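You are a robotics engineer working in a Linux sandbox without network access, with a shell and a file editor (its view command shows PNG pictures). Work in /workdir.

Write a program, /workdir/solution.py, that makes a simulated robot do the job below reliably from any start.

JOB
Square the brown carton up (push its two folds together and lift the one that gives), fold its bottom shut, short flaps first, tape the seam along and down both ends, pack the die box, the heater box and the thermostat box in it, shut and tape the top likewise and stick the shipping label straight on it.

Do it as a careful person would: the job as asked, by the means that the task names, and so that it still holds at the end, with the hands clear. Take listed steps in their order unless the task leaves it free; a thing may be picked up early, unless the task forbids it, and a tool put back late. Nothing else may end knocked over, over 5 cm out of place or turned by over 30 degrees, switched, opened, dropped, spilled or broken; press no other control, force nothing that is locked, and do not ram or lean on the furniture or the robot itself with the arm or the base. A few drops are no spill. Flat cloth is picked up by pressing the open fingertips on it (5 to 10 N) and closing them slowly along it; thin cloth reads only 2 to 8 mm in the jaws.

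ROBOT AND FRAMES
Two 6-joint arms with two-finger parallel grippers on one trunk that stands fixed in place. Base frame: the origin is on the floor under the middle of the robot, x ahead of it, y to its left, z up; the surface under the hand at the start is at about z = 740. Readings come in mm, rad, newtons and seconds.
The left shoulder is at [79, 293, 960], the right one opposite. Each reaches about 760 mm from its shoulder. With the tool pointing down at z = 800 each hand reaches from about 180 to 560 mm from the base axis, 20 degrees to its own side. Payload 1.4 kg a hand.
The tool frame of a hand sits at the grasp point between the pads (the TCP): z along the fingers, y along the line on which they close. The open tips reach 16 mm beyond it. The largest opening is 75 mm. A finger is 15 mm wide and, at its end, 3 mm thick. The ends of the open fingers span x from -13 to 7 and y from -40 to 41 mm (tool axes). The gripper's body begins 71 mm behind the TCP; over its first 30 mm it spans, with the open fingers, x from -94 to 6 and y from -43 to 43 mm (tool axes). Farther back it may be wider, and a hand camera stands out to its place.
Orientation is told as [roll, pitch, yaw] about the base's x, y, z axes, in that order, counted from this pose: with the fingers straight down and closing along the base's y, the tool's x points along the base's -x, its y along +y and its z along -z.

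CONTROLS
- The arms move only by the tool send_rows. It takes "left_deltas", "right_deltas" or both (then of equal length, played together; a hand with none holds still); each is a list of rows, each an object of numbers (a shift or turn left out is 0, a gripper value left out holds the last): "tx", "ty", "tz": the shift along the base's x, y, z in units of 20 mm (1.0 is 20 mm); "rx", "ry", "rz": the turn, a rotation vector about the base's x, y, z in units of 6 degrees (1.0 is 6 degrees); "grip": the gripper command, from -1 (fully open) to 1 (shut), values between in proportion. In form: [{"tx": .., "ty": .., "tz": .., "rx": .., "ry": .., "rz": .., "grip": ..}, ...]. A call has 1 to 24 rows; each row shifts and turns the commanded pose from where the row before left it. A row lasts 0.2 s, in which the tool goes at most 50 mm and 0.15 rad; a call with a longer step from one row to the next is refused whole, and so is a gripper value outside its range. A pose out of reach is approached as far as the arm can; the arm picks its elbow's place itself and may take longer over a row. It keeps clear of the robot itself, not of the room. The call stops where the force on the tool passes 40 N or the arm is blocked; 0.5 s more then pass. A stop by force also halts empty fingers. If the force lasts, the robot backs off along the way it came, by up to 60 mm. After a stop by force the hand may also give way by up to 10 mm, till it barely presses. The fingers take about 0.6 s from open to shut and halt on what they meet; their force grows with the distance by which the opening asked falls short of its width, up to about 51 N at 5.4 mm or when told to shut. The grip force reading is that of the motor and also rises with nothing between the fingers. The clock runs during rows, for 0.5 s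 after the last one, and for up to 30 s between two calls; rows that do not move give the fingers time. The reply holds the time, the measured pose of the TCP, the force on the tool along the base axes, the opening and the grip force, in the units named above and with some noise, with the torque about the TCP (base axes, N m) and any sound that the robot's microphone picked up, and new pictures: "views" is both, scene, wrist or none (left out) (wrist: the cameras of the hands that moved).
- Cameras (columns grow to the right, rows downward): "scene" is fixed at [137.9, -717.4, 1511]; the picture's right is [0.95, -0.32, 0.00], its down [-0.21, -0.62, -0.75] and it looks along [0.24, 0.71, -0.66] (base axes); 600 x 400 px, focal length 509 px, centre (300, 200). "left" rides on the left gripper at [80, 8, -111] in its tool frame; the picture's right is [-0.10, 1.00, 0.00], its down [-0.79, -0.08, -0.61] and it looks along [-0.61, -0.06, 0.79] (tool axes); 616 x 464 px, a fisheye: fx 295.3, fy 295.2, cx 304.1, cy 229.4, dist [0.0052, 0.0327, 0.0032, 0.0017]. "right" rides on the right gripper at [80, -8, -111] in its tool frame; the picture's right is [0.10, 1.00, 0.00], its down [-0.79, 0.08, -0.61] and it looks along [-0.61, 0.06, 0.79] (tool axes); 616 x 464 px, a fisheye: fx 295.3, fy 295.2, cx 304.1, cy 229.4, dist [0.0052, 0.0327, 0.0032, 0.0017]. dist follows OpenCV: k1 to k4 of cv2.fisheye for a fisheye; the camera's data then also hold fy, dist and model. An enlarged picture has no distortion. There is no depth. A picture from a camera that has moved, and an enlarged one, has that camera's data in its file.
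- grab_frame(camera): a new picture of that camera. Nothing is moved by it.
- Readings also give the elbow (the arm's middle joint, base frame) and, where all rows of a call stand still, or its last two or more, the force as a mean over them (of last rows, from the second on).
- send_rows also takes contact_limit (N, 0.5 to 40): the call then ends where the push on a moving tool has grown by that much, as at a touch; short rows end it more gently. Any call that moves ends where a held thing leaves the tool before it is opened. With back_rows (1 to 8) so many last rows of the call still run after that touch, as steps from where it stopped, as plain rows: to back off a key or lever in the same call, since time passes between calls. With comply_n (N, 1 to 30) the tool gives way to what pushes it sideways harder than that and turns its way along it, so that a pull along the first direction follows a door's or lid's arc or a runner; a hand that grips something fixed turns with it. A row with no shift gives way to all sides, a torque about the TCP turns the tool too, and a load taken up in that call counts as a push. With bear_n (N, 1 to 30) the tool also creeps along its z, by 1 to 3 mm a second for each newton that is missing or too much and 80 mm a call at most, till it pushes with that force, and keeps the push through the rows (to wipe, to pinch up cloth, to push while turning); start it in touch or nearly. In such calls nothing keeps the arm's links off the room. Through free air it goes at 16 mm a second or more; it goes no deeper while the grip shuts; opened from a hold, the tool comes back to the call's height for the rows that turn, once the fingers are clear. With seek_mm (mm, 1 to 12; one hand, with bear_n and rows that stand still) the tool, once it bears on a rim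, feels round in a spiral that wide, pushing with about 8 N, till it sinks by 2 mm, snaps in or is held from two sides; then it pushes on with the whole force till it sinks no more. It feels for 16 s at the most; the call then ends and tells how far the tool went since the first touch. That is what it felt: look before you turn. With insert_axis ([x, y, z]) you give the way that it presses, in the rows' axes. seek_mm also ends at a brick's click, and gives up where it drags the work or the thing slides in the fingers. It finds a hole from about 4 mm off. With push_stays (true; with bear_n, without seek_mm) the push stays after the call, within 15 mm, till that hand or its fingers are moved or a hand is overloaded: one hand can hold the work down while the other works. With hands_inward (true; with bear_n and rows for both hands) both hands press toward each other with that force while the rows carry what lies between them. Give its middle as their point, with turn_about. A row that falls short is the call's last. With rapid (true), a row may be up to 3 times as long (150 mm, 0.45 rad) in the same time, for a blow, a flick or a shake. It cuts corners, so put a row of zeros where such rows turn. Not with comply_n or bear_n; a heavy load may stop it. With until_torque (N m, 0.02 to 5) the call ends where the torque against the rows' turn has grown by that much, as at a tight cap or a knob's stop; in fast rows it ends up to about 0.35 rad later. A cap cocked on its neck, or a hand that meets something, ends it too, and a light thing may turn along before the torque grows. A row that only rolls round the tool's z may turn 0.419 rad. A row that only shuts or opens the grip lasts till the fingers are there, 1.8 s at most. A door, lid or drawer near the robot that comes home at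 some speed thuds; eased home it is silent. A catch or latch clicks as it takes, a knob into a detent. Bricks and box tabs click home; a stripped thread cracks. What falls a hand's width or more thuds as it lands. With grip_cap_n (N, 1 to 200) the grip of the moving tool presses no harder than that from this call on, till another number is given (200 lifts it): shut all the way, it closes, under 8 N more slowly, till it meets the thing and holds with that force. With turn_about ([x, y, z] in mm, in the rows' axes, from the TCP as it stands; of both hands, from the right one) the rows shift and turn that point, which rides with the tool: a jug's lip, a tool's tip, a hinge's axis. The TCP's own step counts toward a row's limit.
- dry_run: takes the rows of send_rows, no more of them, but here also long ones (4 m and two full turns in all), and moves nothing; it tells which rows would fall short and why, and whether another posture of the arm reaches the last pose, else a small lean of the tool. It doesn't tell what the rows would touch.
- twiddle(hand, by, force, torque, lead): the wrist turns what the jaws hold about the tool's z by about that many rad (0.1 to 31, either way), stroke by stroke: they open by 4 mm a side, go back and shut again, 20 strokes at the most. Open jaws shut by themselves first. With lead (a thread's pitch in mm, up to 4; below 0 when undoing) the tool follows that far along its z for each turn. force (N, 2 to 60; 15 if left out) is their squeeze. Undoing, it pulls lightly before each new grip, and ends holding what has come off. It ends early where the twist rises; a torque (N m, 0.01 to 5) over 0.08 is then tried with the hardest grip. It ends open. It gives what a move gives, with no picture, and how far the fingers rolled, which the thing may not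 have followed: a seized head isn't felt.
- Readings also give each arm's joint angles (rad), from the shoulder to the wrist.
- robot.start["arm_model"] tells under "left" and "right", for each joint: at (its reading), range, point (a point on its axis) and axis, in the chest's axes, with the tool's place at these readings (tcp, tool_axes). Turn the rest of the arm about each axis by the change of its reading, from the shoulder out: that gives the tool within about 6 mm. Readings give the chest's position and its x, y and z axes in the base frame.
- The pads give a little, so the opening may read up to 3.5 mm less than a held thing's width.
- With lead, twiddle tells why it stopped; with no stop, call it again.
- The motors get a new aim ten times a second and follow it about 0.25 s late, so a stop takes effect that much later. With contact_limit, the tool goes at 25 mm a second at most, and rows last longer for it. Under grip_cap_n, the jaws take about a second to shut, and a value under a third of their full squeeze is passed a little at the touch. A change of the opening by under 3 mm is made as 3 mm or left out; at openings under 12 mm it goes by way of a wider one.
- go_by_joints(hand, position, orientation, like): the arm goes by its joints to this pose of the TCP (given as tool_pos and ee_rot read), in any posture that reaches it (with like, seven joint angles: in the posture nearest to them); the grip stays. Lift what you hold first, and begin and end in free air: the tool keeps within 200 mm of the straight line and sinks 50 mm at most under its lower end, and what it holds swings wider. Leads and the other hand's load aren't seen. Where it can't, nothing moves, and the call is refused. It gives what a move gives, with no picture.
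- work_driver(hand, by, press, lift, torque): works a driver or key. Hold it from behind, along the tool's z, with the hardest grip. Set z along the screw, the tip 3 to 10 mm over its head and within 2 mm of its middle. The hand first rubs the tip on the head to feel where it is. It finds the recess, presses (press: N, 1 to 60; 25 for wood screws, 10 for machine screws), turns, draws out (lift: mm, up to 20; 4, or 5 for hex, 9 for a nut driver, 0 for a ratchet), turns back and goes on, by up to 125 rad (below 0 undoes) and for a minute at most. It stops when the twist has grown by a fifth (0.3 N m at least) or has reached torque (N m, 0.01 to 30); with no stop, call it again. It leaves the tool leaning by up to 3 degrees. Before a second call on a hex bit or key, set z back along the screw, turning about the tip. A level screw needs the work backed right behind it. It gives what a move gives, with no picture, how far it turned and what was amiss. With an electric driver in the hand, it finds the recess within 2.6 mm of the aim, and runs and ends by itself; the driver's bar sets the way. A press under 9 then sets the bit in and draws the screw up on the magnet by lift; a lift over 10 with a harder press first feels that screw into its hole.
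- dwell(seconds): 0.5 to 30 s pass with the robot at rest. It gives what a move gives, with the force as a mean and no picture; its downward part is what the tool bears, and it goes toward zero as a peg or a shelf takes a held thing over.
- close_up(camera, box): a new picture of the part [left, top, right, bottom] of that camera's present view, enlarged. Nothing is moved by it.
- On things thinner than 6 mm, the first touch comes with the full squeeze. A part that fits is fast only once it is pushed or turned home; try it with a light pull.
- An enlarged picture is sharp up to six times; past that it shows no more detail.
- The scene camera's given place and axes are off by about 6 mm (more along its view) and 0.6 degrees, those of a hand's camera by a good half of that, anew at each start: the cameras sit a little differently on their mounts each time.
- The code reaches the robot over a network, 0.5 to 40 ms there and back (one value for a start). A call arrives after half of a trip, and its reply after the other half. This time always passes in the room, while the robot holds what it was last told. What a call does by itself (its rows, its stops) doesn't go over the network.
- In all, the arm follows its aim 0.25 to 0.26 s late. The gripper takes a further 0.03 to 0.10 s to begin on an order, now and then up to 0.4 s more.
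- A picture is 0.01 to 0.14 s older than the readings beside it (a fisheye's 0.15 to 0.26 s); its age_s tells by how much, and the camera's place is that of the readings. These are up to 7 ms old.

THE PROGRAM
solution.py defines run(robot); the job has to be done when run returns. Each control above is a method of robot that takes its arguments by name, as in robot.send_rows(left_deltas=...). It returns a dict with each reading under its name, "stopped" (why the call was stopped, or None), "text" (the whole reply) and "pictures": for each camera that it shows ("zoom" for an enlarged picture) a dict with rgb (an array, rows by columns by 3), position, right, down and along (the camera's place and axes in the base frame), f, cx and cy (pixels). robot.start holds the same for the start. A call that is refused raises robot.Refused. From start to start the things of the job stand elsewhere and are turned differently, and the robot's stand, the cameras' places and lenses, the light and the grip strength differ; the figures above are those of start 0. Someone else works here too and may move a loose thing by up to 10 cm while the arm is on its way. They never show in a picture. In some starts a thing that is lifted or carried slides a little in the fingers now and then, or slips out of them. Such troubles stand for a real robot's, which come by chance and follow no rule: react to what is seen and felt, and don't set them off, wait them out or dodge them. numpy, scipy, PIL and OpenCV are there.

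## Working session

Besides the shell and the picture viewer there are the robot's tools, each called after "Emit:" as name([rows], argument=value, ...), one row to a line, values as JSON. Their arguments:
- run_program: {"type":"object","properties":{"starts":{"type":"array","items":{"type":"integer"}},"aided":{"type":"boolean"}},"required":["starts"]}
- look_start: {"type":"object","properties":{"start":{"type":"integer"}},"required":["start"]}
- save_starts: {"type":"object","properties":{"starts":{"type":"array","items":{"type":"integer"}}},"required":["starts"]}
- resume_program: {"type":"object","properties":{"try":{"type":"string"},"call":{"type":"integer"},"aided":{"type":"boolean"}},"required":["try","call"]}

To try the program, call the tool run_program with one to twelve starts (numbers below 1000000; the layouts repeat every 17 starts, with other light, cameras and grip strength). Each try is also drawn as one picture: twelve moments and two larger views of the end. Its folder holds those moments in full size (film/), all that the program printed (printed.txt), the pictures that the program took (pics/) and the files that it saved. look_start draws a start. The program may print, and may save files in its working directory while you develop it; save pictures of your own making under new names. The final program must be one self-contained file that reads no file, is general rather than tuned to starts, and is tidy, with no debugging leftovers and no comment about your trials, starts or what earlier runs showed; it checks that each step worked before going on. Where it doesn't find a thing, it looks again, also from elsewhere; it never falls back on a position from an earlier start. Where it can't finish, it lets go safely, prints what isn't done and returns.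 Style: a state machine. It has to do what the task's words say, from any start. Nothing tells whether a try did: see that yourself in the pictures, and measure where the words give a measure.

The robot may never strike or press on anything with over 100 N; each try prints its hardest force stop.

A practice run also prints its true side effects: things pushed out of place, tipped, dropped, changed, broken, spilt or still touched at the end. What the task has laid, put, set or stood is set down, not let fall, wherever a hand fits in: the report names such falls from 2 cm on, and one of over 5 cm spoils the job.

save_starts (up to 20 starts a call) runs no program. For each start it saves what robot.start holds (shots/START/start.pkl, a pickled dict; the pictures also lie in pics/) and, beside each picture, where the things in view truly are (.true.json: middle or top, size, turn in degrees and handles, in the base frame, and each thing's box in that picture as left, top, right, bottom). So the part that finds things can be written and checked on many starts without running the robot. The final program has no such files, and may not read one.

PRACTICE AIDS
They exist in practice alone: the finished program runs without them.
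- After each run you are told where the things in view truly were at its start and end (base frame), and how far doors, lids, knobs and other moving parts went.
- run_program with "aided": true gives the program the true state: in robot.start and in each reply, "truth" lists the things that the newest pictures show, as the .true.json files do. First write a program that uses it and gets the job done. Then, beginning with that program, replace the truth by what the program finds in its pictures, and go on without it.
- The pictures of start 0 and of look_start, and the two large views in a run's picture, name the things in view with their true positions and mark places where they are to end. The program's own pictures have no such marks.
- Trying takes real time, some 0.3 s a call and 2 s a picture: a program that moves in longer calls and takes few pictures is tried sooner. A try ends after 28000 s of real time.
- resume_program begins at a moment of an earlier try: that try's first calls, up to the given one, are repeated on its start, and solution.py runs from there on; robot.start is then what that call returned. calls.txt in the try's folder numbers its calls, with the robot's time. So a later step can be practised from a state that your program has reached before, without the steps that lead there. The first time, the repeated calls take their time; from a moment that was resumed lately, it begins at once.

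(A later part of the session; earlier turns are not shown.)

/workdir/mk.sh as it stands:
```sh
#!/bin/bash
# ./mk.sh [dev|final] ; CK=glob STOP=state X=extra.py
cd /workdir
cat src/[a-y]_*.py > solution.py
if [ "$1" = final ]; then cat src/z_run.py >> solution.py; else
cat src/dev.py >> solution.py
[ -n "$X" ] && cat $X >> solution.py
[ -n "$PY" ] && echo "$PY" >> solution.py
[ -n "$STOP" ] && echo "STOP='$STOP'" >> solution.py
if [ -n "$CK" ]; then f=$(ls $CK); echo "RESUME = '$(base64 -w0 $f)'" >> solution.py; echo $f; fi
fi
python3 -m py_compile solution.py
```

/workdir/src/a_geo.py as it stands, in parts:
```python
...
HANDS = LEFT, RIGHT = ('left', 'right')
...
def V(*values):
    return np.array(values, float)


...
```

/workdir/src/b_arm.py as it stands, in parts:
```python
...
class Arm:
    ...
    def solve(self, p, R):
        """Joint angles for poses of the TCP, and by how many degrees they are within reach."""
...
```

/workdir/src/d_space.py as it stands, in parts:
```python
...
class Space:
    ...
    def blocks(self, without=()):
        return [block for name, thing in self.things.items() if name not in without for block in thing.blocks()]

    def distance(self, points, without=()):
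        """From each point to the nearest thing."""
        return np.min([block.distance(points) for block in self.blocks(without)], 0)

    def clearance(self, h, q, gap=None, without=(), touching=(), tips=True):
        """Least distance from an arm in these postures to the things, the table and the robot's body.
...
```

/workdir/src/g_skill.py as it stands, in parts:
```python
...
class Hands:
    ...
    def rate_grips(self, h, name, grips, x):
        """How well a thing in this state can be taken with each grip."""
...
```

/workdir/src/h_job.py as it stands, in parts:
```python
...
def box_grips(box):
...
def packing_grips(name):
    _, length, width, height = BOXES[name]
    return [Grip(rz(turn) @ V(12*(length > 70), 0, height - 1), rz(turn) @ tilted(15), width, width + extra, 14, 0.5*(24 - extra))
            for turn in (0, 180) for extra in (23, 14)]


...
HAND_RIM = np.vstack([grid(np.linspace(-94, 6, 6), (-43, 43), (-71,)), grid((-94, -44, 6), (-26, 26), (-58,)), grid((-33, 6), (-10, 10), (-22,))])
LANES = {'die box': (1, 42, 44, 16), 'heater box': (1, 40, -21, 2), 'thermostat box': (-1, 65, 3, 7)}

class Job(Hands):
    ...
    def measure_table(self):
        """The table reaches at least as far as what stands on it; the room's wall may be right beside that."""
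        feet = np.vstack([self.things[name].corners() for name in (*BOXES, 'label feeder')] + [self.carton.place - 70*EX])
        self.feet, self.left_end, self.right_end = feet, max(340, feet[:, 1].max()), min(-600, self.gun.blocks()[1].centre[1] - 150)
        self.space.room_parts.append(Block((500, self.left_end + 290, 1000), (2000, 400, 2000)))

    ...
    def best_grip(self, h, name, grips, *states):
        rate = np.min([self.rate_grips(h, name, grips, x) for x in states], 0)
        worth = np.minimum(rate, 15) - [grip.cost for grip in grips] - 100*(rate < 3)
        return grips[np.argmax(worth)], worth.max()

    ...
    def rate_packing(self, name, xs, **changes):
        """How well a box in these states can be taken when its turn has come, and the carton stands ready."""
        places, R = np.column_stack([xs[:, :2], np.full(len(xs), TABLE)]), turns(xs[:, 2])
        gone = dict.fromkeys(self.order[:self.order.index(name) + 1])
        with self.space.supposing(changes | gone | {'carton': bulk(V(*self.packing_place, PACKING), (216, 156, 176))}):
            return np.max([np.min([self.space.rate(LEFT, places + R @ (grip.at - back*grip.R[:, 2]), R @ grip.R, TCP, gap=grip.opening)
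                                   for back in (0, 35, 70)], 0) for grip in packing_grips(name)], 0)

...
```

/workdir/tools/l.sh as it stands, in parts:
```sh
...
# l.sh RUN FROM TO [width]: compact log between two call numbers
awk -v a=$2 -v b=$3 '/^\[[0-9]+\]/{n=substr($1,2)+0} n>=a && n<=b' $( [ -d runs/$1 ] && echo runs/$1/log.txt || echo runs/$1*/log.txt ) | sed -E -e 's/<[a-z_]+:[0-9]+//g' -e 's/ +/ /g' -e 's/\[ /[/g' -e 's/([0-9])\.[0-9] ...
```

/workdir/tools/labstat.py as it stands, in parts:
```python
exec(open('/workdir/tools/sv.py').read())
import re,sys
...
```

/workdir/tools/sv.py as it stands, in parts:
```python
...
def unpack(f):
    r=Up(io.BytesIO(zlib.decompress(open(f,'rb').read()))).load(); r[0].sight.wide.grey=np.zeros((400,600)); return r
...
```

```bash
cd /workdir; cat runs/123_start98/log.txt | sed -E -e 's/<[a-z_]+:[0-9]+//g' -e 's/ +/ /g' -e 's/\[ /[/g' -e 's/([0-9])\.[0-9]+/\1/g' -e 's/\. / /g' -e 's/\.\]/]/g' | cut -c1-170 | grep -v "LOCATE carton\|grasp:15[34][0-9]\b.*g52\|lower:" | head -110
```

```text
=== ready_gun call 402 t720
[403] pic#1 scene C[466,-73,861]y139t90 fb=90 kb=90 lb=90 lw=87 rb=90
[404] pic#2 scene C[466,-73,861]y139t90 fb=90 kb=90 lb=90 lw=87
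 LOCATE tape gun x=[530 -442 188] err=[-0 -4 0]
TROUBLE the tape gun's handle is still between the fingers ['ready_gun:1865', 'find_gun:1852', 'expect:35']
=== ready_gun call 404 t720
[406] t732 back_off:1632 | l [290 -15 1112] e[-1 5 -2] r1 F[1 -0 -2] g0 | r [610 -498 871] e[-5 -2 -12 ] r2 F[-1 1 0] g52
[407] pic#3 scene C[466,-73,861]y139t90 fb=90 kb=90 lb=90 lw=87 rb=90
[408] pic#4 scene C[466,-73,861]y139t90 fb=90 kb=90 lb=90 lw=87
 LOCATE tape gun x=[546 -474 146] err=[14 -14 0]
TROUBLE the tape gun's handle is still between the fingers ['ready_gun:1865', 'find_gun:1852', 'expect:35']
=== ready_gun call 408 t732
[410] t745 back_off:1632 | l [285 -8 1123] e[0 2 1] r0 F[-1 2 -2] g0 | r [612 -499 969] e[0 -0 -4 ] r2 F[0 0 -3] g52
[411] pic#5 scene C[466,-73,861]y139t90 fb=90 kb=90 lb=90 lw=87 rb=90
[412] pic#6 scene C[466,-73,861]y139t90 fb=90 kb=90 lb=90 lw=87
 LOCATE tape gun x=[585 -512 139] err=[-0 -2 -0]
[413] t768 drag:1781<<genexpr>:1834<bring | r [690 -603 828] e[3 -3 13 ] r2 F[-4 3 2] g0
[414] pic#7 right C[466,-73,861]y139t90 fb=90 kb=90 lb=90 lw=87
 RECHECK tape gun x=[593 -515 142] err=[7 -5 2] m0 s1 n65
[416] t770 drag:1783<<genexpr>:1834<bring | r [687 -601 782] e[0 -1 1] r0 F[-2 1 2] g0
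[417] t771 drag:1783<<genexpr>:1834<bring | r [688 -600 783] e[0 -1 2] r1 F[2 -0 2] g0
[418] t772 drag:1783<<genexpr>:1834<bring | r [687 -600 782] e[0 -0 1] r0 F[0 0 3] g0
[418] t772 drag:1783<<genexpr>:1834<bring | r [687 -600 782] e[0 -0 1] r0 F[0 0 3] g0
[419] t774 drag:1784<<genexpr>:1834<bring | r [694 -603 780] e[7 -3 14] r2 F[-3 2 2] g0
[420] TEXT ['stopped in row 2 (right hand): the arm was blocked (hand on something outside); the commanded pose is now the measured one']
[420] t775 press:1332<<genexpr>:1834<move_gun | r [698 -604 779] e[0 0 0] r0 F[0 -1 1] g0
TROUBLE the right hand was stopped: stopped in row 2 (right hand): the arm was blocked (hand on something outside); the commanded pose is now the measured one ['ready_gun
=== ready_gun call 420 t775
[422] t778 back_off:1632 | l [282 -8 1130] e[2 -2 -4 ] r1 F[-0 -0 -1] g0 | r [617 -575 825] e[-0 -0 -6] r1 F[4 -2 -1] g0
 REALIGN {'right'}
[424] pic#8 scene C[466,-73,861]y139t90 fb=90 kb=90 lb=90 lw=87 rb=90
[425] pic#9 scene C[466,-73,861]y139t90 fb=90 kb=90 lb=90 lw=87
 LOCATE tape gun x=[587 -511 141] err=[0 -0 0]
[426] t800 drag:1781<<genexpr>:1834<bring | r [686 -595 813] e[-4 0 -2] r1 F[-6 3 1] g0
[427] pic#10 right C[466,-73,861]y139t90 fb=90 kb=90 lb=90 lw=87
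 RECHECK tape gun x=[597 -520 141] err=[11 -9 1] m0 s0 n47
[429] t802 drag:1783<<genexpr>:1834<bring | r [695 -599 789] e[5 -3 8] r2 F[3 -2 -1] g0
[430] t803 drag:1783<<genexpr>:1834<bring | r [692 -597 783] e[1 -1 3 ] r1 F[4 -3 -0] g0
[431] t804 drag:1783<<genexpr>:1834<bring | r [692 -597 783] e[1 -1 2] r1 F[0 -1 0] g0
[431] t804 drag:1783<<genexpr>:1834<bring | r [692 -597 783] e[1 -1 2] r1 F[0 -1 0] g0
[432] t805 drag:1784<<genexpr>:1834<bring | r [697 -599 780] e[7 -3 14] r2 F[-4 2 2] g0
[433] TEXT ['stopped in row 2 (right hand): the arm was blocked (hand on something outside); the commanded pose is now the measured one']
[433] t806 press:1332<<genexpr>:1834<move_gun | r [700 -601 779] e[0 0 0] r0 F[2 -2 1] g0
TROUBLE the right hand was stopped: stopped in row 2 (right hand): the arm was blocked (hand on something outside); the commanded pose is now the measured one ['ready_gun
=== ready_gun call 433 t806
[435] t810 back_off:1632 | l [283 -12 1144] e[5 -6 3] r3 F[-0 1 -3] g0 | r [623 -569 829] e[2 2 -2] r1 F[3 -1 -1] g0
 REALIGN {'right'}
[437] pic#11 scene C[466,-73,861]y139t90 fb=90 kb=90 lb=90 lw=87 rb=90
[438] pic#12 scene C[466,-73,861]y139t90 fb=90 kb=90 lb=90 lw=87
 LOCATE tape gun x=[587 -511 141] err=[0 -0 0]
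[439] t831 drag:1781<<genexpr>:1834<bring | r [690 -596 820] e[-0 -0 4] r0 F[-6 2 1] g0
[440] pic#13 right C[466,-73,861]y139t90 fb=90 kb=90 lb=90 lw=87
 RECHECK tape gun x=[602 -523 142] err=[15 -13 1] m0 s0 n37
TROUBLE the tape gun has moved ['ready_gun:1868', 'bring_gun:1858', 'move_gun:1834', '<genexpr>:1834', 'drag:1782', 'recheck:2485', 'recheck:1279', 'expect:35']
=== ready_gun call 440 t831
[442] t834 back_off:1632 | l [292 -31 1168] e[14 -20 13] r8 F[-2 2 -1] g0 | r [618 -567 876] e[3 1 -3] r1 F[4 -2 -0] g0
[443] pic#14 scene C[466,-73,861]y139t90 fb=90 kb=90 lb=90 lw=87 rb=90
[444] pic#15 scene C[466,-73,861]y139t90 fb=90 kb=90 lb=90 lw=87
 LOCATE tape gun x=[587 -511 141] err=[0 -0 0]
[445] t853 drag:1781<<genexpr>:1834<bring | r [689 -596 815] e[-2 -0 0] r1 F[-6 3 0] g0
[446] pic#16 right C[466,-73,861]y139t90 fb=90 kb=90 lb=90 lw=87
 RECHECK tape gun x=[602 -525 142] err=[16 -14 2 ] m0 s0 n38
TROUBLE the tape gun has moved ['ready_gun:1868', 'bring_gun:1858', 'move_gun:1834', '<genexpr>:1834', 'drag:1782', 'recheck:2485', 'recheck:1279', 'expect:35']
=== ready_gun call 446 t853
[448] t857 back_off:1632 MARGIN-18 | l [292 -36 1186] e[4 -7 9] r3 F[1 -1 3] g0 | r [616 -569 875] e[2 -0 -0] r0 F[4 -2 -1] g0
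[449] pic#17 scene C[466,-73,861]y139t90 fb=90 kb=90 lb=90 lw=87 rb=90
[450] t860 peek:1205<ready_gun: | r [470 -454 966] e[-0 -0 4 ] r1 F[3 -2 0] g0
[451] pic#18 right C[466,-73,861]y139t90 fb=90 kb=90 lb=90 lw=87 rb=90
 LOCATE tape gun x=[574 -508 139] err=[-11 2 -0]
[452] t880 drag:1781<<genexpr>:1834<bring | r [674 -593 812] e[-1 1 -3] r1 F[-6 3 1] g0
[453] pic#19 right C[466,-73,861]y139t90 fb=90 kb=90 lb=90 lw=87 rb=90
 RECHECK tape gun x=[591 -517 139] err=[4 -7 -0] m0 s0 n45
TROUBLE the tape gun has moved ['ready_gun:1868', 'bring_gun:1858', 'move_gun:1834', '<genexpr>:1834', 'drag:1782', 'recheck:2485', 'recheck:1279', 'expect:35']
=== ready_gun call 453 t880
[455] t883 back_off:1632 | l [287 -33 1194] e[0 -2 0] r1 F[0 0 -1] g0 | r [610 -570 883] e[0 -0 -2] r0 F[5 -2 -1] g0
[456] pic#20 scene C[466,-73,861]y139t90 fb=90 kb=90 lb=90 lw=87 rb=90
[457] t887 peek:1205<ready_gun: | r [459 -444 966] e[-1 0 4] r1 F[2 -2 0] g0
[458] pic#21 right C[466,-73,861]y139t90 fb=90 kb=90 lb=90 lw=87 rb=90
 LOCATE tape gun x=[588 -512 141] err=[1 -1 0]
[459] t908 drag:1781<<genexpr>:1834<bring | r [690 -595 811] e[-0 1 -4] r1 F[-4 4 2] g0
[460] pic#22 right C[466,-73,861]y139t90 fb=90 kb=90 lb=90 lw=87 rb=90
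 RECHECK tape gun x=[591 -516 151] err=[4 -6 10] m0 s0 n86
[461] t909 drag:1783<<genexpr>:1834<bring | r [691 -596 781] e[0 0 0] r1 F[-0 0 2] g0
[462] t910 drag:1784<<genexpr>:1834<bring | r [696 -599 778] e[5 -2 12] r2 F[-4 3 2] g0
[463] t911 press:1332<<genexpr>:1834<move_gun | r [697 -600 775] e[6 -3 9] r2 F[-4 3 7] g0
[464] t912 press:1335<<genexpr>:1834<move_gun | r [694 -599 777] e[3 -1 1] r1 F[7 -2 4] g0
[465] t913 press:1332<<genexpr>:1834<move_gun | r [693 -598 777] e[2 -1 1] r1 F[6 -3 3] g0
[466] t914 press:1335<<genexpr>:1834<move_gun | r [692 -598 777] e[1 -1 -0] r1 F[4 -2 3] g0
[467] t918 drag:1786<<genexpr>:1834<bring | r [612 -521 775] e[-4 0 -1] r0 F[4 -2 4] g0
[468] t920 drag:1788<<genexpr>:1834<bring | r [616 -522 827] e[-0 -0 0] r0 F[-0 -0 -1] g0
=== ready_gun call 468 t920
[469] pic#23 scene C[466,-73,861]y139t90 fb=90 kb=90 lb=90 lw=87 rb=90
[470] pic#24 scene C[466,-73,861]y139t90 fb=90 kb=90 lb=90 lw=87
 LOCATE tape gun x=[502 -435 140] err=[0 -1 1 ]
[471] t941 drag:1781<<genexpr>:1834<bring | r [605 -521 814] e[0 -0 -1] r0 F[-6 2 0] g0
[472] pic#25 right C[466,-73,861]y139t90 fb=90 kb=90 lb=90 lw=87
 RECHECK tape gun x=[496 -437 140] err=[-5 -3 0] m1 s0 n133
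[474] t943 drag:1783<<genexpr>:1834<bring | r [604 -521 777] e[-1 0 -3] r0 F[2 -1 0] g0
[475] t944 drag:1783<<genexpr>:1834<bring | r [605 -521 778] e[0 -0 -2] r0 F[5 -2 -1] g0
[476] t945 drag:1783<<genexpr>:1834<bring | r [603 -520 779] e[-1 1 -1] r1 F[0 -1 -2] g0
[476] t945 drag:1783<<genexpr>:1834<bring | r [603 -520 779] e[-1 1 -1] r1 F[0 -1 -2] g0
[477] t947 drag:1784<<genexpr>:1834<bring | r [609 -522 773] e[3 -1 8 ] r1 F[-1 0 4] g0
[478] t948 press:1332<<genexpr>:1834<move_gun | r [608 -521 771] e[3 -0 5] r1 F[-4 1 14] g0
[479] t948 press:1335<<genexpr>:1834<move_gun | r [607 -521 772] e[2 -0 0] r1 F[0 0 5] g0
[480] t949 press:1332<<genexpr>:1834<move_gun | r [607 -521 772] e[2 -0 0] r1 F[2 -0 4] g0
[481] t950 press:1335<<genexpr>:1834<move_gun | r [604 -520 773] e[-0 0 0] r0 F[1 -0 4] g0
[482] t954 drag:1786<<genexpr>:1834<bring | r [526 -445 771] e[-4 1 -1] r0 F[3 -3 6] g0
[483] t956 drag:1788<<genexpr>:1834<bring | r [529 -446 821] e[-0 -0 -1] r1 F[0 -0 -2] g0
=== ready_gun call 483 t956
[484] pic#26 scene C[466,-73,861]y139t90 fb=90 kb=90 lb=90 lw=87 rb=90
```

```bash
cd /workdir && python3 - <<'E'
exec(open('tools/sv.py').read())
job,state=unpack('runs/122_start93/ck_0494_pack.pkl')
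job.space.held_up={h:[] for h in HANDS}
name='heater box'; box=job.things[name]; box.x=V(450,177,-113)
for k in range(3):
    grips=packing_grips(name)
    print('rates',job.rate_grips(LEFT,name,grips,box.x).round(1),'packing',job.rate_packing(name,box.x[None]).round(1))
    grip,worth=job.best_grip(LEFT,name,grips,box.x)
    goal=grip.goal(box.x); q=job.rig.arm[LEFT].solve(goal.at,goal.R)[0]
    print(' chosen',grips.index(grip),worth, 'clear',job.space.clearance(LEFT,q,gap=grip.opening,without=[name]).round(1))
    rim=goal.at+np.array([(x,y,z) for x,y,z in [(-95,s*(grip.opening/2+t),-58) for s in(-1,1) for t in (0,13,26)]+[(-94,s*43,-71) for s in (-1,1)]])@goal.R.T
    print(' rim',[np.round([b.distance(rim) for b in job.things['label feeder'].blocks()],0).tolist()])
    job.space.held_up[LEFT].append(q)
    box.x=box.x+V(1,-1,-1)
g=box_grips(box); r=job.rate_grips(LEFT,name,g,box.x); print(np.sort(r)[::-1][:10].round())
E
```

```text
rates [ 2.6  5.9 -3.5 -3.5] packing [5.9]
 chosen 1 0.8585979529959396 clear 0.9
 rim [[[47.0, 35.0, 23.0, 106.0, 119.0, 132.0, 34.0, 119.0], [31.0, 24.0, 19.0, 86.0, 98.0, 111.0, 25.0, 99.0]]]
rates [-8.7 -5.7 -4.6 -4.6] packing [-5.2]
 chosen 2 -105.07140828701394 clear 3.4
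 rim [[[181.0, 192.0, 203.0, 127.0, 119.0, 111.0, 189.0, 124.0], [154.0, 164.0, 174.0, 112.0, 107.0, 104.0, 162.0, 111.0]]]
rates [-9.7 -7.1 -5.6 -5.6] packing [-7.1]
 chosen 2 -106.05689609214792 clear 3.0
 rim [[[181.0, 192.0, 203.0, 128.0, 120.0, 113.0, 189.0, 125.0], [154.0, 164.0, 174.0, 113.0, 109.0, 105.0, 162.0, 112.0]]]
[21. 20. 19. 19. 18. 18. 15. 15. 12. 12.]
```

```bash
cd /workdir && tar czf bak/src_123.tgz src && ./mk.sh final && wc solution.py && grep -n "#" solution.py | cut -c1-150; head -22 solution.py; tail -12 solution.py; python3 -m pyflakes solution.py 2>&1 | head; grep -n -i "open(\|truth\|pickle\|start [0-9]\|run [0-9]" solution.py | head; awk '{ if (length($0)>150) print FILENAME": "FNR": "length($0) }' solution.py
```

```text
  2415  15840 131791 solution.py
118:# ---------------------------------------------------------------- the arms
421:# ---------------------------------------------------------------- the things
633:# ---------------------------------------------------------------- free space
780:# ---------------------------------------------------------------- seeing
1284:# ---------------------------------------------------------------- the hands' skills
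1636:# ---------------------------------------------------------------- the job
"""Squares a flat carton up, tapes its bottom, packs three boxes, tapes its top and labels it.

Job is the state machine. Below it, Hands has the skills, Sight finds things by fitting their shapes to the pictures,
Space plans ways that touch nothing, and Rig moves the soft arms. Lengths are in mm, forces in N and angles in degrees,
but for those of the joints."""
import collections
import contextlib
import math

import cv2
import numpy as np
from scipy.spatial.transform import Rotation

EX, EY, EZ = np.eye(3)
FLAT = np.array([1.0, 1.0, 0.0])
DOWN = np.diag([-1.0, 1.0, -1.0])
HANDS = LEFT, RIGHT = ('left', 'right')
OTHER = {LEFT: RIGHT, RIGHT: LEFT}
TABLE = 740.0
TCP, TIP = np.zeros(3), 16*EZ
TOUCH = np.zeros(3)
CORNERS = np.array([(x, y, z) for x in (-1, 1) for y in (-1, 1) for z in (-1, 1)], float)
        self.gun_moved = False
        return 'withdraw'

    def withdraw(self):
        """Takes the hands clear of everything."""
        self.stand_aside(*HANDS)
        self.rig.move(**{h: Goal(gap=75) for h in HANDS}, hold=3, cap=200)
        return 'end'


def run(robot):
    Job(Rig(robot)).run()
python3.13: No module named pyflakes
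solution.py: 1462: 151
solution.py: 2315: 151
solution.py: 2319: 151
solution.py: 2354: 151
```

```bash
cd /workdir && cp solution.py bak/final_124.py
```

```text
(no output)
```

Emit:
run_program(starts=[100,101,102,103,104,105,106,107])

```text
start 100: the program ran to its end; ended at 1298 s after 833 calls; force stops 0; side effects: none; picture: runs/124_start100/film.png
truly, at the start (base frame, mm): brown carton middle [337.0, -79.0, 742.0], turned -123.0 degrees; die box middle [240.0, 128.0, 760.0], turned -69.0 degrees; brown carton inside top [300.0, -55.0, 813.0], turned -123.0 degrees; heater box middle [310.0, 338.0, 758.0], turned 105.0 degrees; thermostat box middle [362.0, 154.0, 759.0], turned 119.0 degrees; shipping label middle [481.0, 168.0, 815.0], turned -89.0 degrees; label feeder middle [507.0, 168.0, 777.0], turned -89.0 degrees; brown carton left bottom flap middle [284.0, -9.0, 748.0], turned to 0.0 degrees (shut 90.0, open 0.0); brown carton front bottom flap middle [265.0, -32.0, 742.0], turned to 0.0 degrees (shut 90.0, open 0.0); brown carton left wall middle [353.0, -54.0, 748.0], turned to 2.0 degrees (shut 90.0, open 0.0); brown carton back bottom flap middle [188.0, -149.0, 751.0], turned to 0.0 degrees (shut 90.0, open 0.0); brown carton back wall middle [261.0, -196.0, 751.0], turned to 178.0 degrees (shut 90.0, open 0.0); brown carton left top flap middle [422.0, -99.0, 748.0], turned to 0.0 degrees (shut 90.0, open 0.0); brown carton front top flap middle [409.0, -126.0, 742.0], turned to 0.0 degrees (shut 90.0, open 0.0); brown carton back top flap middle [333.0, -243.0, 751.0], turned to 0.0 degrees (shut 90.0, open 0.0); red tape gun middle [367.0, -413.0, 769.0], turned 15.0 degrees
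truly, at the end (base frame, mm): brown carton middle [457.0, -94.0, 792.0], turned -66.0 degrees; shipping label middle [364.0, -138.0, 845.0], turned -158.0 degrees; red tape gun middle [376.0, -417.0, 769.0], turned 14.0 degrees; brown carton right wall middle [432.0, -217.0, 792.0], turned to 89.1 degrees (shut 90.0, open 0.0); brown carton right top flap middle [417.0, -184.0, 839.0], turned to 90.0 degrees (shut 90.0, open 0.0); brown carton back wall middle [326.0, -153.0, 792.0], turned to 90.9 degrees (shut 90.0, open 0.0); brown carton back top flap middle [358.0, -139.0, 843.0], turned to 90.3 degrees (shut 90.0, open 0.0); brown carton back bottom flap middle [358.0, -139.0, 742.0], turned to 90.0 degrees (shut 90.0, open 0.0); label feeder middle [507.0, 168.0, 777.0], turned -89.0 degrees; brown carton front top flap middle [424.0, -108.0, 843.0], turned to 90.3 degrees (shut 90.0, open 0.0); brown carton left top flap middle [365.0, -63.0, 839.0], turned to 90.0 degrees (shut 90.0, open 0.0); brown carton left wall middle [350.0, -30.0, 792.0], turned to 89.1 degrees (shut 90.0, open 0.0)
truly, parts that move: brown carton left bottom flap turns from 90 (shut) to 0 (open) degrees: 0 at the start, 0 to 140.5 on the way, 89.7 at the end; brown carton front bottom flap turns from 90 (shut) to 0 (open) degrees: 0 at the start, 0 to 90.4 on the way, 90 at the end; brown carton left wall turns from 90 (shut) to 0 (open) degrees: 2 at the start, 2 to 135 on the way, 89.1 at the end; brown carton back bottom flap turns from 90 (shut) to 0 (open) degrees: 0 at the start, 0 to 90.4 on the way, 90 at the end; brown carton back wall turns from 90 (shut) to 0 (open) degrees: 178 at the start, 45 to 178 on the way, 90.9 at the end; brown carton left top flap turns from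 90 (shut) to 0 (open) degrees: 0 at the start, 0 to 138.5 on the way, 90 at the end; brown carton front top flap turns from 90 (shut) to 0 (open) degrees: 0 at the start, -1.3 to 90.3 on the way, 90.3 at the end; brown carton back top flap turns from 90 (shut) to 0 (open) degrees: 0 at the start, 0 to 90.3 on the way, 90.3 at the end
square up: no free way for the right arm
The job is done.

start 101: the program ran to its end; ended at 1447 s after 896 calls; force stops 0; side effects: none; picture: runs/124_start101/film.png
truly, at the start (base frame, mm): brown carton middle [350.0, -191.0, 742.0], turned -90.0 degrees; die box middle [265.0, 36.0, 760.0], turned 179.0 degrees; brown carton inside top [306.0, -191.0, 813.0], turned -90.0 degrees; heater box middle [318.0, 165.0, 758.0], turned -80.0 degrees; thermostat box middle [375.0, -19.0, 759.0], turned -168.0 degrees; shipping label middle [455.0, 161.0, 815.0], turned -82.0 degrees; brown carton left bottom flap middle [268.0, -161.0, 748.0], turned to 0.0 degrees (shut 90.0, open 0.0); brown carton left wall middle [350.0, -161.0, 748.0], turned to 2.0 degrees (shut 90.0, open 0.0); brown carton front bottom flap middle [264.0, -191.0, 742.0], turned to 0.0 degrees (shut 90.0, open 0.0); brown carton left top flap middle [433.0, -160.0, 748.0], turned to 0.0 degrees (shut 90.0, open 0.0); brown carton front top flap middle [437.0, -190.0, 742.0], turned to 0.0 degrees (shut 90.0, open 0.0); brown carton back bottom flap middle [265.0, -331.0, 751.0], turned to 0.0 degrees (shut 90.0, open 0.0); brown carton back wall middle [351.0, -331.0, 751.0], turned to 178.0 degrees (shut 90.0, open 0.0); label feeder middle [480.0, 165.0, 777.0], turned -82.0 degrees; brown carton right bottom flap middle [269.0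, -361.0, 744.0], turned to -0.0 degrees (shut 90.0, open 0.0); brown carton right wall middle [351.0, -361.0, 744.0], turned to 2.0 degrees (shut 90.0, open 0.0)
truly, at the end (base frame, mm): brown carton middle [457.0, -90.0, 792.0], turned -67.0 degrees; shipping label middle [368.0, -136.0, 845.0], turned -159.0 degrees; red tape gun middle [328.0, -563.0, 769.0], turned 24.0 degrees; label feeder middle [480.0, 165.0, 777.0], turned -82.0 degrees; brown carton left top flap middle [366.0, -58.0, 839.0], turned to 89.8 degrees (shut 90.0, open 0.0); brown carton left wall middle [351.0, -25.0, 792.0], turned to 88.9 degrees (shut 90.0, open 0.0); brown carton front top flap middle [424.0, -104.0, 843.0], turned to 90.2 degrees (shut 90.0, open 0.0)
truly, parts that move: brown carton left bottom flap turns from 90 (shut) to 0 (open) degrees: 0 at the start, 0 to 140.6 on the way, 89.7 at the end; brown carton left wall turns from 90 (shut) to 0 (open) degrees: 2 at the start, 2 to 135 on the way, 88.9 at the end; brown carton front bottom flap turns from 90 (shut) to 0 (open) degrees: 0 at the start, 0 to 90.4 on the way, 90 at the end; brown carton left top flap turns from 90 (shut) to 0 (open) degrees: 0 at the start, 0 to 138.4 on the way, 89.8 at the end; brown carton front top flap turns from 90 (shut) to 0 (open) degrees: 0 at the start, -1.2 to 90.4 on the way, 90.2 at the end; brown carton back bottom flap turns from 90 (shut) to 0 (open) degrees: 0 at the start, -0.1 to 90.4 on the way, 90 at the end; brown carton back wall turns from 90 (shut) to 0 (open) degrees: 178 at the start, 45 to 178 on the way, 91.1 at the end; brown carton right bottom flap turns from 90 (shut) to 0 (open) degrees: -0 at the start, -0 to 139.3 on the way, 89.7 at the end
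tape end: the right hand was stopped: stopped in row 23 (right hand): the held thing left the tool; the commanded pose is now the measured one
The job is done.

start 102: the program ran to its end; ended at 1422 s after 897 calls; force stops 0; side effects: none; picture: runs/124_start102/film.png
truly, at the start (base frame, mm): brown carton middle [304.0, -127.0, 742.0], turned -30.0 degrees; die box middle [359.0, 264.0, 760.0], turned -163.0 degrees; brown carton inside top [281.0, -166.0, 813.0], turned -30.0 degrees; heater box middle [245.0, 66.0, 758.0], turned -157.0 degrees; thermostat box middle [384.0, 99.0, 759.0], turned -127.0 degrees; shipping label middle [517.0, 127.0, 815.0], turned -104.0 degrees; brown carton left wall middle [278.0, -112.0, 748.0], turned to 2.0 degrees (shut 90.0, open 0.0); brown carton left top flap middle [320.0, -41.0, 748.0], turned to 0.0 degrees (shut 90.0, open 0.0); brown carton front top flap middle [348.0, -53.0, 742.0], turned to 0.0 degrees (shut 90.0, open 0.0); brown carton left bottom flap middle [236.0, -183.0, 748.0], turned to 0.0 degrees (shut 90.0, open 0.0); brown carton front bottom flap middle [260.0, -202.0, 742.0], turned to 0.0 degrees (shut 90.0, open 0.0); brown carton back wall middle [425.0, -198.0, 751.0], turned to 178.0 degrees (shut 90.0, open 0.0); brown carton back top flap middle [468.0, -124.0, 751.0], turned to 0.0 degrees (shut 90.0, open 0.0); brown carton back bottom flap middle [381.0, -272.0, 751.0], turned to 0.0 degrees (shut 90.0, open 0.0); label feeder middle [542.0, 121.0, 777.0], turned -104.0 degrees; red tape gun middle [414.0, -441.0, 769.0], turned 30.0 degrees
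truly, at the end (base frame, mm): brown carton middle [465.0, -125.0, 792.0], turned -90.0 degrees; shipping label middle [368.0, -129.0, 845.0], turned 179.0 degrees; red tape gun middle [418.0, -441.0, 769.0], turned 30.0 degrees; brown carton right wall middle [393.0, -228.0, 792.0], turned to 89.1 degrees (shut 90.0, open 0.0); brown carton right top flap middle [393.0, -192.0, 839.0], turned to 89.9 degrees (shut 90.0, open 0.0); brown carton back top flap middle [357.0, -127.0, 843.0], turned to 90.0 degrees (shut 90.0, open 0.0); brown carton back wall middle [321.0, -127.0, 792.0], turned to 90.9 degrees (shut 90.0, open 0.0); brown carton front top flap middle [429.0, -125.0, 843.0], turned to 90.2 degrees (shut 90.0, open 0.0); brown carton back bottom flap middle [357.0, -127.0, 742.0], turned to 90.0 degrees (shut 90.0, open 0.0); leaflet middle [699.0, -225.0, 873.0], turned -90.0 degrees; brown carton left top flap middle [394.0, -60.0, 839.0], turned to 89.9 degrees (shut 90.0, open 0.0); brown carton left bottom flap middle [394.0, -60.0, 745.0], turned to 89.7 degrees (shut 90.0, open 0.0)
truly, parts that move: brown carton left wall turns from 90 (shut) to 0 (open) degrees: 2 at the start, 2 to 135 on the way, 89.1 at the end; brown carton left top flap turns from 90 (shut) to 0 (open) degrees: 0 at the start, 0 to 138.3 on the way, 89.9 at the end; brown carton front top flap turns from 90 (shut) to 0 (open) degrees: 0 at the start, -2 to 90.4 on the way, 90.2 at the end; brown carton left bottom flap turns from 90 (shut) to 0 (open) degrees: 0 at the start, 0 to 141.5 on the way, 89.7 at the end; brown carton front bottom flap turns from 90 (shut) to 0 (open) degrees: 0 at the start, 0 to 90.4 on the way, 90 at the end; brown carton back wall turns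 from 90 (shut) to 0 (open) degrees: 178 at the start, 45 to 178 on the way, 90.9 at the end; brown carton back top flap turns from 90 (shut) to 0 (open) degrees: 0 at the start, 0 to 90.3 on the way, 90 at the end; brown carton back bottom flap turns from 90 (shut) to 0 (open) degrees: 0 at the start, 0 to 90.3 on the way, 90 at the end
square up: the fingers slip over the fold
square up: the fingers slip over the fold
The job is done.

start 103: the program ran to its end; ended at 1396 s after 897 calls; force stops 0; side effects: none; picture: runs/124_start103/film.png
truly, at the start (base frame, mm): die box middle [400.0, 52.0, 760.0], turned 10.0 degrees; brown carton inside top [439.0, -148.0, 813.0], turned -108.0 degrees; heater box middle [386.0, 271.0, 758.0], turned 19.0 degrees; thermostat box middle [522.0, 66.0, 759.0], turned 10.0 degrees; shipping label middle [509.0, 266.0, 815.0], turned -96.0 degrees; brown carton back bottom flap middle [356.0, -269.0, 751.0], turned to 0.0 degrees (shut 90.0, open 0.0); brown carton front bottom flap middle [399.0, -136.0, 742.0], turned to 0.0 degrees (shut 90.0, open 0.0); brown carton left bottom flap middle [412.0, -108.0, 748.0], turned to 0.0 degrees (shut 90.0, open 0.0); brown carton back wall middle [438.0, -295.0, 751.0], turned to 178.0 degrees (shut 90.0, open 0.0); brown carton left wall middle [490.0, -134.0, 748.0], turned to 2.0 degrees (shut 90.0, open 0.0); brown carton back top flap middle [520.0, -322.0, 751.0], turned to 0.0 degrees (shut 90.0, open 0.0); brown carton front top flap middle [563.0, -189.0, 742.0], turned to 0.0 degrees (shut 90.0, open 0.0); brown carton left top flap middle [569.0, -159.0, 748.0], turned to 0.0 degrees (shut 90.0, open 0.0); label feeder middle [535.0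, 263.0, 777.0], turned -96.0 degrees; red tape gun middle [527.0, -514.0, 769.0], turned 7.0 degrees
truly, at the end (base frame, mm): brown carton middle [490.0, -118.0, 792.0], turned -90.0 degrees; shipping label middle [390.0, -131.0, 845.0], turned -180.0 degrees; red tape gun middle [532.0, -512.0, 769.0], turned 8.0 degrees; brown carton right wall middle [418.0, -222.0, 792.0], turned to 88.9 degrees (shut 90.0, open 0.0); brown carton right top flap middle [418.0, -186.0, 839.0], turned to 90.0 degrees (shut 90.0, open 0.0); brown carton front top flap middle [454.0, -118.0, 843.0], turned to 90.2 degrees (shut 90.0, open 0.0); brown carton back top flap middle [382.0, -121.0, 843.0], turned to 90.3 degrees (shut 90.0, open 0.0); brown carton front bottom flap middle [454.0, -118.0, 742.0], turned to 90.0 degrees (shut 90.0, open 0.0); brown carton back wall middle [346.0, -122.0, 792.0], turned to 91.1 degrees (shut 90.0, open 0.0); brown carton back bottom flap middle [382.0, -121.0, 742.0], turned to 90.0 degrees (shut 90.0, open 0.0)
truly, parts that move: brown carton back bottom flap turns from 90 (shut) to 0 (open) degrees: 0 at the start, 0 to 90.4 on the way, 90 at the end; brown carton front bottom flap turns from 90 (shut) to 0 (open) degrees: 0 at the start, 0 to 90.4 on the way, 90 at the end; brown carton left bottom flap turns from 90 (shut) to 0 (open) degrees: 0 at the start, 0 to 141.5 on the way, 89.7 at the end; brown carton back wall turns from 90 (shut) to 0 (open) degrees: 178 at the start, 45 to 178 on the way, 91.1 at the end; brown carton left wall turns from 90 (shut) to 0 (open) degrees: 2 at the start, 2 to 135 on the way, 88.9 at the end; brown carton back top flap turns from 90 (shut) to 0 (open) degrees: 0 at the start, 0 to 90.4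 on the way, 90.3 at the end; brown carton front top flap turns from 90 (shut) to 0 (open) degrees: 0 at the start, -1.7 to 90.4 on the way, 90.2 at the end; brown carton left top flap turns from 90 (shut) to 0 (open) degrees: 0 at the start, 0 to 138.3 on the way, 90 at the end
make room: the die box isn't in the fingers
The job is done.

start 104: the program ran to its end; ended at 1283 s after 808 calls; force stops 0; side effects: none; picture: runs/124_start104/film.png
truly, at the start (base frame, mm): brown carton middle [430.0, -14.0, 742.0], turned -98.0 degrees; die box middle [592.0, 103.0, 760.0], turned -47.0 degrees; brown carton inside top [386.0, -9.0, 813.0], turned -98.0 degrees; heater box middle [343.0, 170.0, 758.0], turned -16.0 degrees; thermostat box middle [296.0, 374.0, 759.0], turned -28.0 degrees; shipping label middle [463.0, 330.0, 815.0], turned -116.0 degrees; label feeder middle [486.0, 319.0, 777.0], turned -116.0 degrees; brown carton front bottom flap middle [345.0, -3.0, 742.0], turned to 0.0 degrees (shut 90.0, open 0.0); brown carton left bottom flap middle [353.0, 26.0, 748.0], turned to 0.0 degrees (shut 90.0, open 0.0); brown carton back bottom flap middle [326.0, -142.0, 751.0], turned to 0.0 degrees (shut 90.0, open 0.0); brown carton right bottom flap middle [326.0, -172.0, 744.0], turned to -0.0 degrees (shut 90.0, open 0.0); brown carton left wall middle [434.0, 15.0, 748.0], turned to 2.0 degrees (shut 90.0, open 0.0); brown carton back wall middle [412.0, -153.0, 751.0], turned to 178.0 degrees (shut 90.0, open 0.0); brown carton right wall middle [408.0, -183.0, 744.0], turned to 2.0 degrees (shut 90.0, open 0.0); brown carton left top flap middle [516.0, 5.0, 748.0], turned to 0.0 degrees (shut 90.0, open 0.0);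 brown carton front top flap middle [516.0, -26.0, 742.0], turned to 0.0 degrees (shut 90.0, open 0.0)
truly, at the end (base frame, mm): brown carton middle [478.0, -119.0, 792.0], turned -89.0 degrees; shipping label middle [379.0, -130.0, 845.0], turned -179.0 degrees; label feeder middle [486.0, 319.0, 777.0], turned -116.0 degrees; brown carton left wall middle [405.0, -20.0, 792.0], turned to 88.9 degrees (shut 90.0, open 0.0); brown carton left top flap middle [406.0, -55.0, 839.0], turned to 90.0 degrees (shut 90.0, open 0.0); red tape gun middle [393.0, -429.0, 769.0], turned 6.0 degrees; brown carton front top flap middle [442.0, -120.0, 843.0], turned to 90.2 degrees (shut 90.0, open 0.0); brown carton right top flap middle [406.0, -188.0, 839.0], turned to 90.0 degrees (shut 90.0, open 0.0); brown carton back top flap middle [370.0, -123.0, 843.0], turned to 90.3 degrees (shut 90.0, open 0.0)
truly, parts that move: brown carton front bottom flap turns from 90 (shut) to 0 (open) degrees: 0 at the start, -0.1 to 90.4 on the way, 90 at the end; brown carton left bottom flap turns from 90 (shut) to 0 (open) degrees: 0 at the start, 0 to 141.4 on the way, 89.7 at the end; brown carton back bottom flap turns from 90 (shut) to 0 (open) degrees: 0 at the start, 0 to 90.4 on the way, 90 at the end; brown carton right bottom flap turns from 90 (shut) to 0 (open) degrees: -0 at the start, -0 to 140.1 on the way, 89.7 at the end; brown carton left wall turns from 90 (shut) to 0 (open) degrees: 2 at the start, 2 to 135 on the way, 88.9 at the end; brown carton back wall turns from 90 (shut) to 0 (open) degrees: 178 at the start, 45 to 178 on the way, 91.1 at the end; brown carton right wall turns from 90 (shut) to 0 (open) degrees: 2 at the start, 2 to 135 on the way, 88.9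 at the end; brown carton left top flap turns from 90 (shut) to 0 (open) degrees: 0 at the start, 0 to 138.5 on the way, 90 at the end
The job is done.

start 105: the program ran to its end; ended at 1341 s after 834 calls; force stops 0; side effects: none; picture: runs/124_start105/film.png
truly, at the start (base frame, mm): brown carton middle [361.0, -120.0, 742.0], turned -126.0 degrees; die box middle [385.0, 82.0, 760.0], turned -60.0 degrees; brown carton inside top [324.0, -94.0, 813.0], turned -126.0 degrees; heater box middle [282.0, 313.0, 758.0], turned -129.0 degrees; thermostat box middle [363.0, 203.0, 759.0], turned -85.0 degrees; shipping label middle [493.0, 151.0, 815.0], turned -90.0 degrees; brown carton left bottom flap middle [311.0, -48.0, 748.0], turned to 0.0 degrees (shut 90.0, open 0.0); brown carton front bottom flap middle [290.0, -70.0, 742.0], turned to 0.0 degrees (shut 90.0, open 0.0); label feeder middle [519.0, 151.0, 777.0], turned -90.0 degrees; brown carton left wall middle [378.0, -96.0, 748.0], turned to 2.0 degrees (shut 90.0, open 0.0); brown carton back bottom flap middle [209.0, -184.0, 751.0], turned to 0.0 degrees (shut 90.0, open 0.0); brown carton back wall middle [279.0, -234.0, 751.0], turned to 178.0 degrees (shut 90.0, open 0.0); brown carton left top flap middle [445.0, -144.0, 748.0], turned to 0.0 degrees (shut 90.0, open 0.0); brown carton right wall middle [262.0, -259.0, 744.0], turned to 2.0 degrees (shut 90.0, open 0.0); brown carton front top flap middle [431.0, -170.0, 742.0], turned to 0.0 degrees (shut 90.0, open 0.0); brown carton back top flap middle [350.0, -284.0, 751.0], turned to 0.0 degrees (shut 90.0, open 0.0)
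truly, at the end (base frame, mm): brown carton middle [457.0, -96.0, 792.0], turned -66.0 degrees; shipping label middle [369.0, -140.0, 845.0], turned -156.0 degrees; label feeder middle [519.0, 151.0, 777.0], turned -90.0 degrees
truly, parts that move: brown carton left bottom flap turns from 90 (shut) to 0 (open) degrees: 0 at the start, 0 to 141.2 on the way, 89.7 at the end; brown carton front bottom flap turns from 90 (shut) to 0 (open) degrees: 0 at the start, 0 to 90.4 on the way, 90 at the end; brown carton left wall turns from 90 (shut) to 0 (open) degrees: 2 at the start, 2 to 135 on the way, 89 at the end; brown carton back bottom flap turns from 90 (shut) to 0 (open) degrees: 0 at the start, 0 to 90.4 on the way, 90 at the end; brown carton back wall turns from 90 (shut) to 0 (open) degrees: 178 at the start, 45 to 178 on the way, 91 at the end; brown carton left top flap turns from 90 (shut) to 0 (open) degrees: 0 at the start, 0 to 138.5 on the way, 89.9 at the end; brown carton right wall turns from 90 (shut) to 0 (open) degrees: 2 at the start, 2 to 135 on the way, 89 at the end; brown carton front top flap turns from 90 (shut) to 0 (open) degrees: 0 at the start, -2.4 to 90.4 on the way, 90.2 at the end
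The job is done.

start 106: the program ran to its end; ended at 1269 s after 809 calls; force stops 0; side effects: none; picture: runs/124_start106/film.png
truly, at the start (base frame, mm): brown carton middle [420.0, -60.0, 742.0], turned -78.0 degrees; die box middle [342.0, 129.0, 760.0], turned -169.0 degrees; brown carton inside top [377.0, -69.0, 813.0], turned -78.0 degrees; heater box middle [417.0, 369.0, 758.0], turned -17.0 degrees; thermostat box middle [333.0, 237.0, 759.0], turned 17.0 degrees; shipping label middle [516.0, 141.0, 815.0], turned -75.0 degrees; brown carton left bottom flap middle [334.0, -47.0, 748.0], turned to 0.0 degrees (shut 90.0, open 0.0); brown carton front bottom flap middle [336.0, -78.0, 742.0], turned to 0.0 degrees (shut 90.0, open 0.0); brown carton left wall middle [414.0, -31.0, 748.0], turned to 2.0 degrees (shut 90.0, open 0.0); brown carton back bottom flap middle [364.0, -215.0, 751.0], turned to 0.0 degrees (shut 90.0, open 0.0); brown carton left top flap middle [495.0, -14.0, 748.0], turned to 0.0 degrees (shut 90.0, open 0.0); brown carton back wall middle [449.0, -197.0, 751.0], turned to 178.0 degrees (shut 90.0, open 0.0); brown carton front top flap middle [505.0, -43.0, 742.0], turned to 0.0 degrees (shut 90.0, open 0.0); label feeder middle [541.0, 148.0, 777.0], turned -75.0 degrees; brown carton back top flap middle [533.0, -180.0, 751.0], turned to 0.0 degrees (shut 90.0, open 0.0); red tape gun middle [432.0, -399.0, 769.0], turned 32.0 degrees
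truly, at the end (base frame, mm): brown carton middle [454.0, -73.0, 792.0], turned -51.0 degrees; brown carton inside top [399.0, -118.0, 748.0], turned -51.0 degrees; shipping label middle [382.0, -137.0, 846.0], turned -141.0 degrees; label feeder middle [541.0, 148.0, 777.0], turned -75.0 degrees; red tape gun middle [437.0, -398.0, 769.0], turned 31.0 degrees; brown carton left top flap middle [358.0, -68.0, 839.0], turned to 90.0 degrees (shut 90.0, open 0.0); brown carton front top flap middle [427.0, -96.0, 843.0], turned to 90.2 degrees (shut 90.0, open 0.0); brown carton left wall middle [335.0, -41.0, 792.0], turned to 88.9 degrees (shut 90.0, open 0.0); brown carton back top flap middle [372.0, -143.0, 843.0], turned to 90.3 degrees (shut 90.0, open 0.0); brown carton left bottom flap middle [358.0, -68.0, 745.0], turned to 89.7 degrees (shut 90.0, open 0.0); brown carton right top flap middle [441.0, -171.0, 839.0], turned to 90.0 degrees (shut 90.0, open 0.0)
truly, parts that move: brown carton left bottom flap turns from 90 (shut) to 0 (open) degrees: 0 at the start, 0 to 141.6 on the way, 89.7 at the end; brown carton front bottom flap turns from 90 (shut) to 0 (open) degrees: 0 at the start, 0 to 90.4 on the way, 90 at the end; brown carton left wall turns from 90 (shut) to 0 (open) degrees: 2 at the start, 2 to 135 on the way, 88.9 at the end; brown carton back bottom flap turns from 90 (shut) to 0 (open) degrees: 0 at the start, -0.1 to 90.3 on the way, 90 at the end; brown carton left top flap turns from 90 (shut) to 0 (open) degrees: 0 at the start, 0 to 138.3 on the way, 90 at the end; brown carton back wall turns from 90 (shut) to 0 (open) degrees: 178 at the start, 45 to 178 on the way, 91.1 at the end; brown carton front top flap turns from 90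 (shut) to 0 (open) degrees: 0 at the start, -3.5 to 90.4 on the way, 90.2 at the end; brown carton back top flap turns from 90 (shut) to 0 (open) degrees: 0 at the start, -0.3 to 90.4 on the way, 90.3 at the end
make room: the hand doesn't get down to the die box
The job is done.

start 107: the program ran to its end; ended at 1337 s after 858 calls; force stops 0; side effects: none; picture: runs/124_start107/film.png
truly, at the start (base frame, mm): brown carton middle [368.0, -143.0, 742.0], turned -84.0 degrees; die box middle [306.0, 45.0, 760.0], turned 86.0 degrees; brown carton inside top [323.0, -148.0, 813.0], turned -84.0 degrees; heater box middle [243.0, 207.0, 758.0], turned 63.0 degrees; thermostat box middle [463.0, 58.0, 759.0], turned -14.0 degrees; shipping label middle [462.0, 190.0, 815.0], turned -101.0 degrees; brown carton left wall middle [364.0, -113.0, 748.0], turned to 2.0 degrees (shut 90.0, open 0.0); brown carton front bottom flap middle [282.0, -152.0, 742.0], turned to 0.0 degrees (shut 90.0, open 0.0); brown carton left bottom flap middle [282.0, -122.0, 748.0], turned to 0.0 degrees (shut 90.0, open 0.0); brown carton back wall middle [383.0, -282.0, 751.0], turned to 178.0 degrees (shut 90.0, open 0.0); brown carton back bottom flap middle [298.0, -291.0, 751.0], turned to 0.0 degrees (shut 90.0, open 0.0); brown carton left top flap middle [446.0, -103.0, 748.0], turned to 0.0 degrees (shut 90.0, open 0.0); brown carton front top flap middle [453.0, -133.0, 742.0], turned to 0.0 degrees (shut 90.0, open 0.0); brown carton back top flap middle [469.0, -272.0, 751.0], turned to 0.0 degrees (shut 90.0, open 0.0); label feeder middle [488.0, 185.0, 777.0], turned -101.0 degrees; leaflet middle [716.0, -250.0, 873.0], turned -87.0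 degrees
truly, at the end (base frame, mm): brown carton middle [457.0, -92.0, 792.0], turned -66.0 degrees; shipping label middle [368.0, -133.0, 845.0], turned -156.0 degrees; red tape gun middle [416.0, -551.0, 769.0], turned 17.0 degrees; brown carton right wall middle [433.0, -215.0, 792.0], turned to 88.9 degrees (shut 90.0, open 0.0); label feeder middle [488.0, 185.0, 777.0], turned -101.0 degrees; brown carton right top flap middle [418.0, -183.0, 839.0], turned to 89.9 degrees (shut 90.0, open 0.0); brown carton left top flap middle [365.0, -62.0, 839.0], turned to 89.9 degrees (shut 90.0, open 0.0); brown carton back wall middle [327.0, -153.0, 792.0], turned to 91.1 degrees (shut 90.0, open 0.0); brown carton left wall middle [350.0, -30.0, 792.0], turned to 88.9 degrees (shut 90.0, open 0.0); brown carton back top flap middle [359.0, -138.0, 843.0], turned to 90.2 degrees (shut 90.0, open 0.0); brown carton front top flap middle [424.0, -107.0, 843.0], turned to 90.2 degrees (shut 90.0, open 0.0)
truly, parts that move: brown carton left wall turns from 90 (shut) to 0 (open) degrees: 2 at the start, 2 to 135 on the way, 88.9 at the end; brown carton front bottom flap turns from 90 (shut) to 0 (open) degrees: 0 at the start, 0 to 90.4 on the way, 90 at the end; brown carton left bottom flap turns from 90 (shut) to 0 (open) degrees: 0 at the start, 0 to 141.7 on the way, 89.7 at the end; brown carton back wall turns from 90 (shut) to 0 (open) degrees: 178 at the start, 45 to 178 on the way, 91.1 at the end; brown carton back bottom flap turns from 90 (shut) to 0 (open) degrees: 0 at the start, 0 to 90.3 on the way, 90 at the end; brown carton left top flap turns from 90 (shut) to 0 (open) degrees: 0 at the start, 0 to 138.6 on the way, 89.9 at the end; brown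 carton front top flap turns from 90 (shut) to 0 (open) degrees: 0 at the start, -1.9 to 90.4 on the way, 90.2 at the end; brown carton back top flap turns from 90 (shut) to 0 (open) degrees: 0 at the start, 0 to 90.3 on the way, 90.2 at the end
square up: the carton doesn't open
The job is done.
```

```bash
cd /workdir && python3 - <<'E'
from PIL import Image
import numpy as np, glob
ims=[]
for s in range(100,108):
    im=Image.open(f'runs/124_start{s}/film.png').convert('RGB')
    f=sorted(glob.glob(f'runs/124_start{s}/film/*.png'))[-1]
    ims.append(np.array(Image.open(f).convert('RGB').resize((480,320))))
Image.fromarray(np.vstack([np.hstack(ims[i:i+4]) for i in (0,4)])).save('/tmp/m.png')
E
ls runs/124_start100/pics | tail -4; cat runs/124_start100/printed.txt
```

```text
874_right.json
874_right.png
889_zoom.json
889_zoom.png
square up: no free way for the right arm
The job is done.
```

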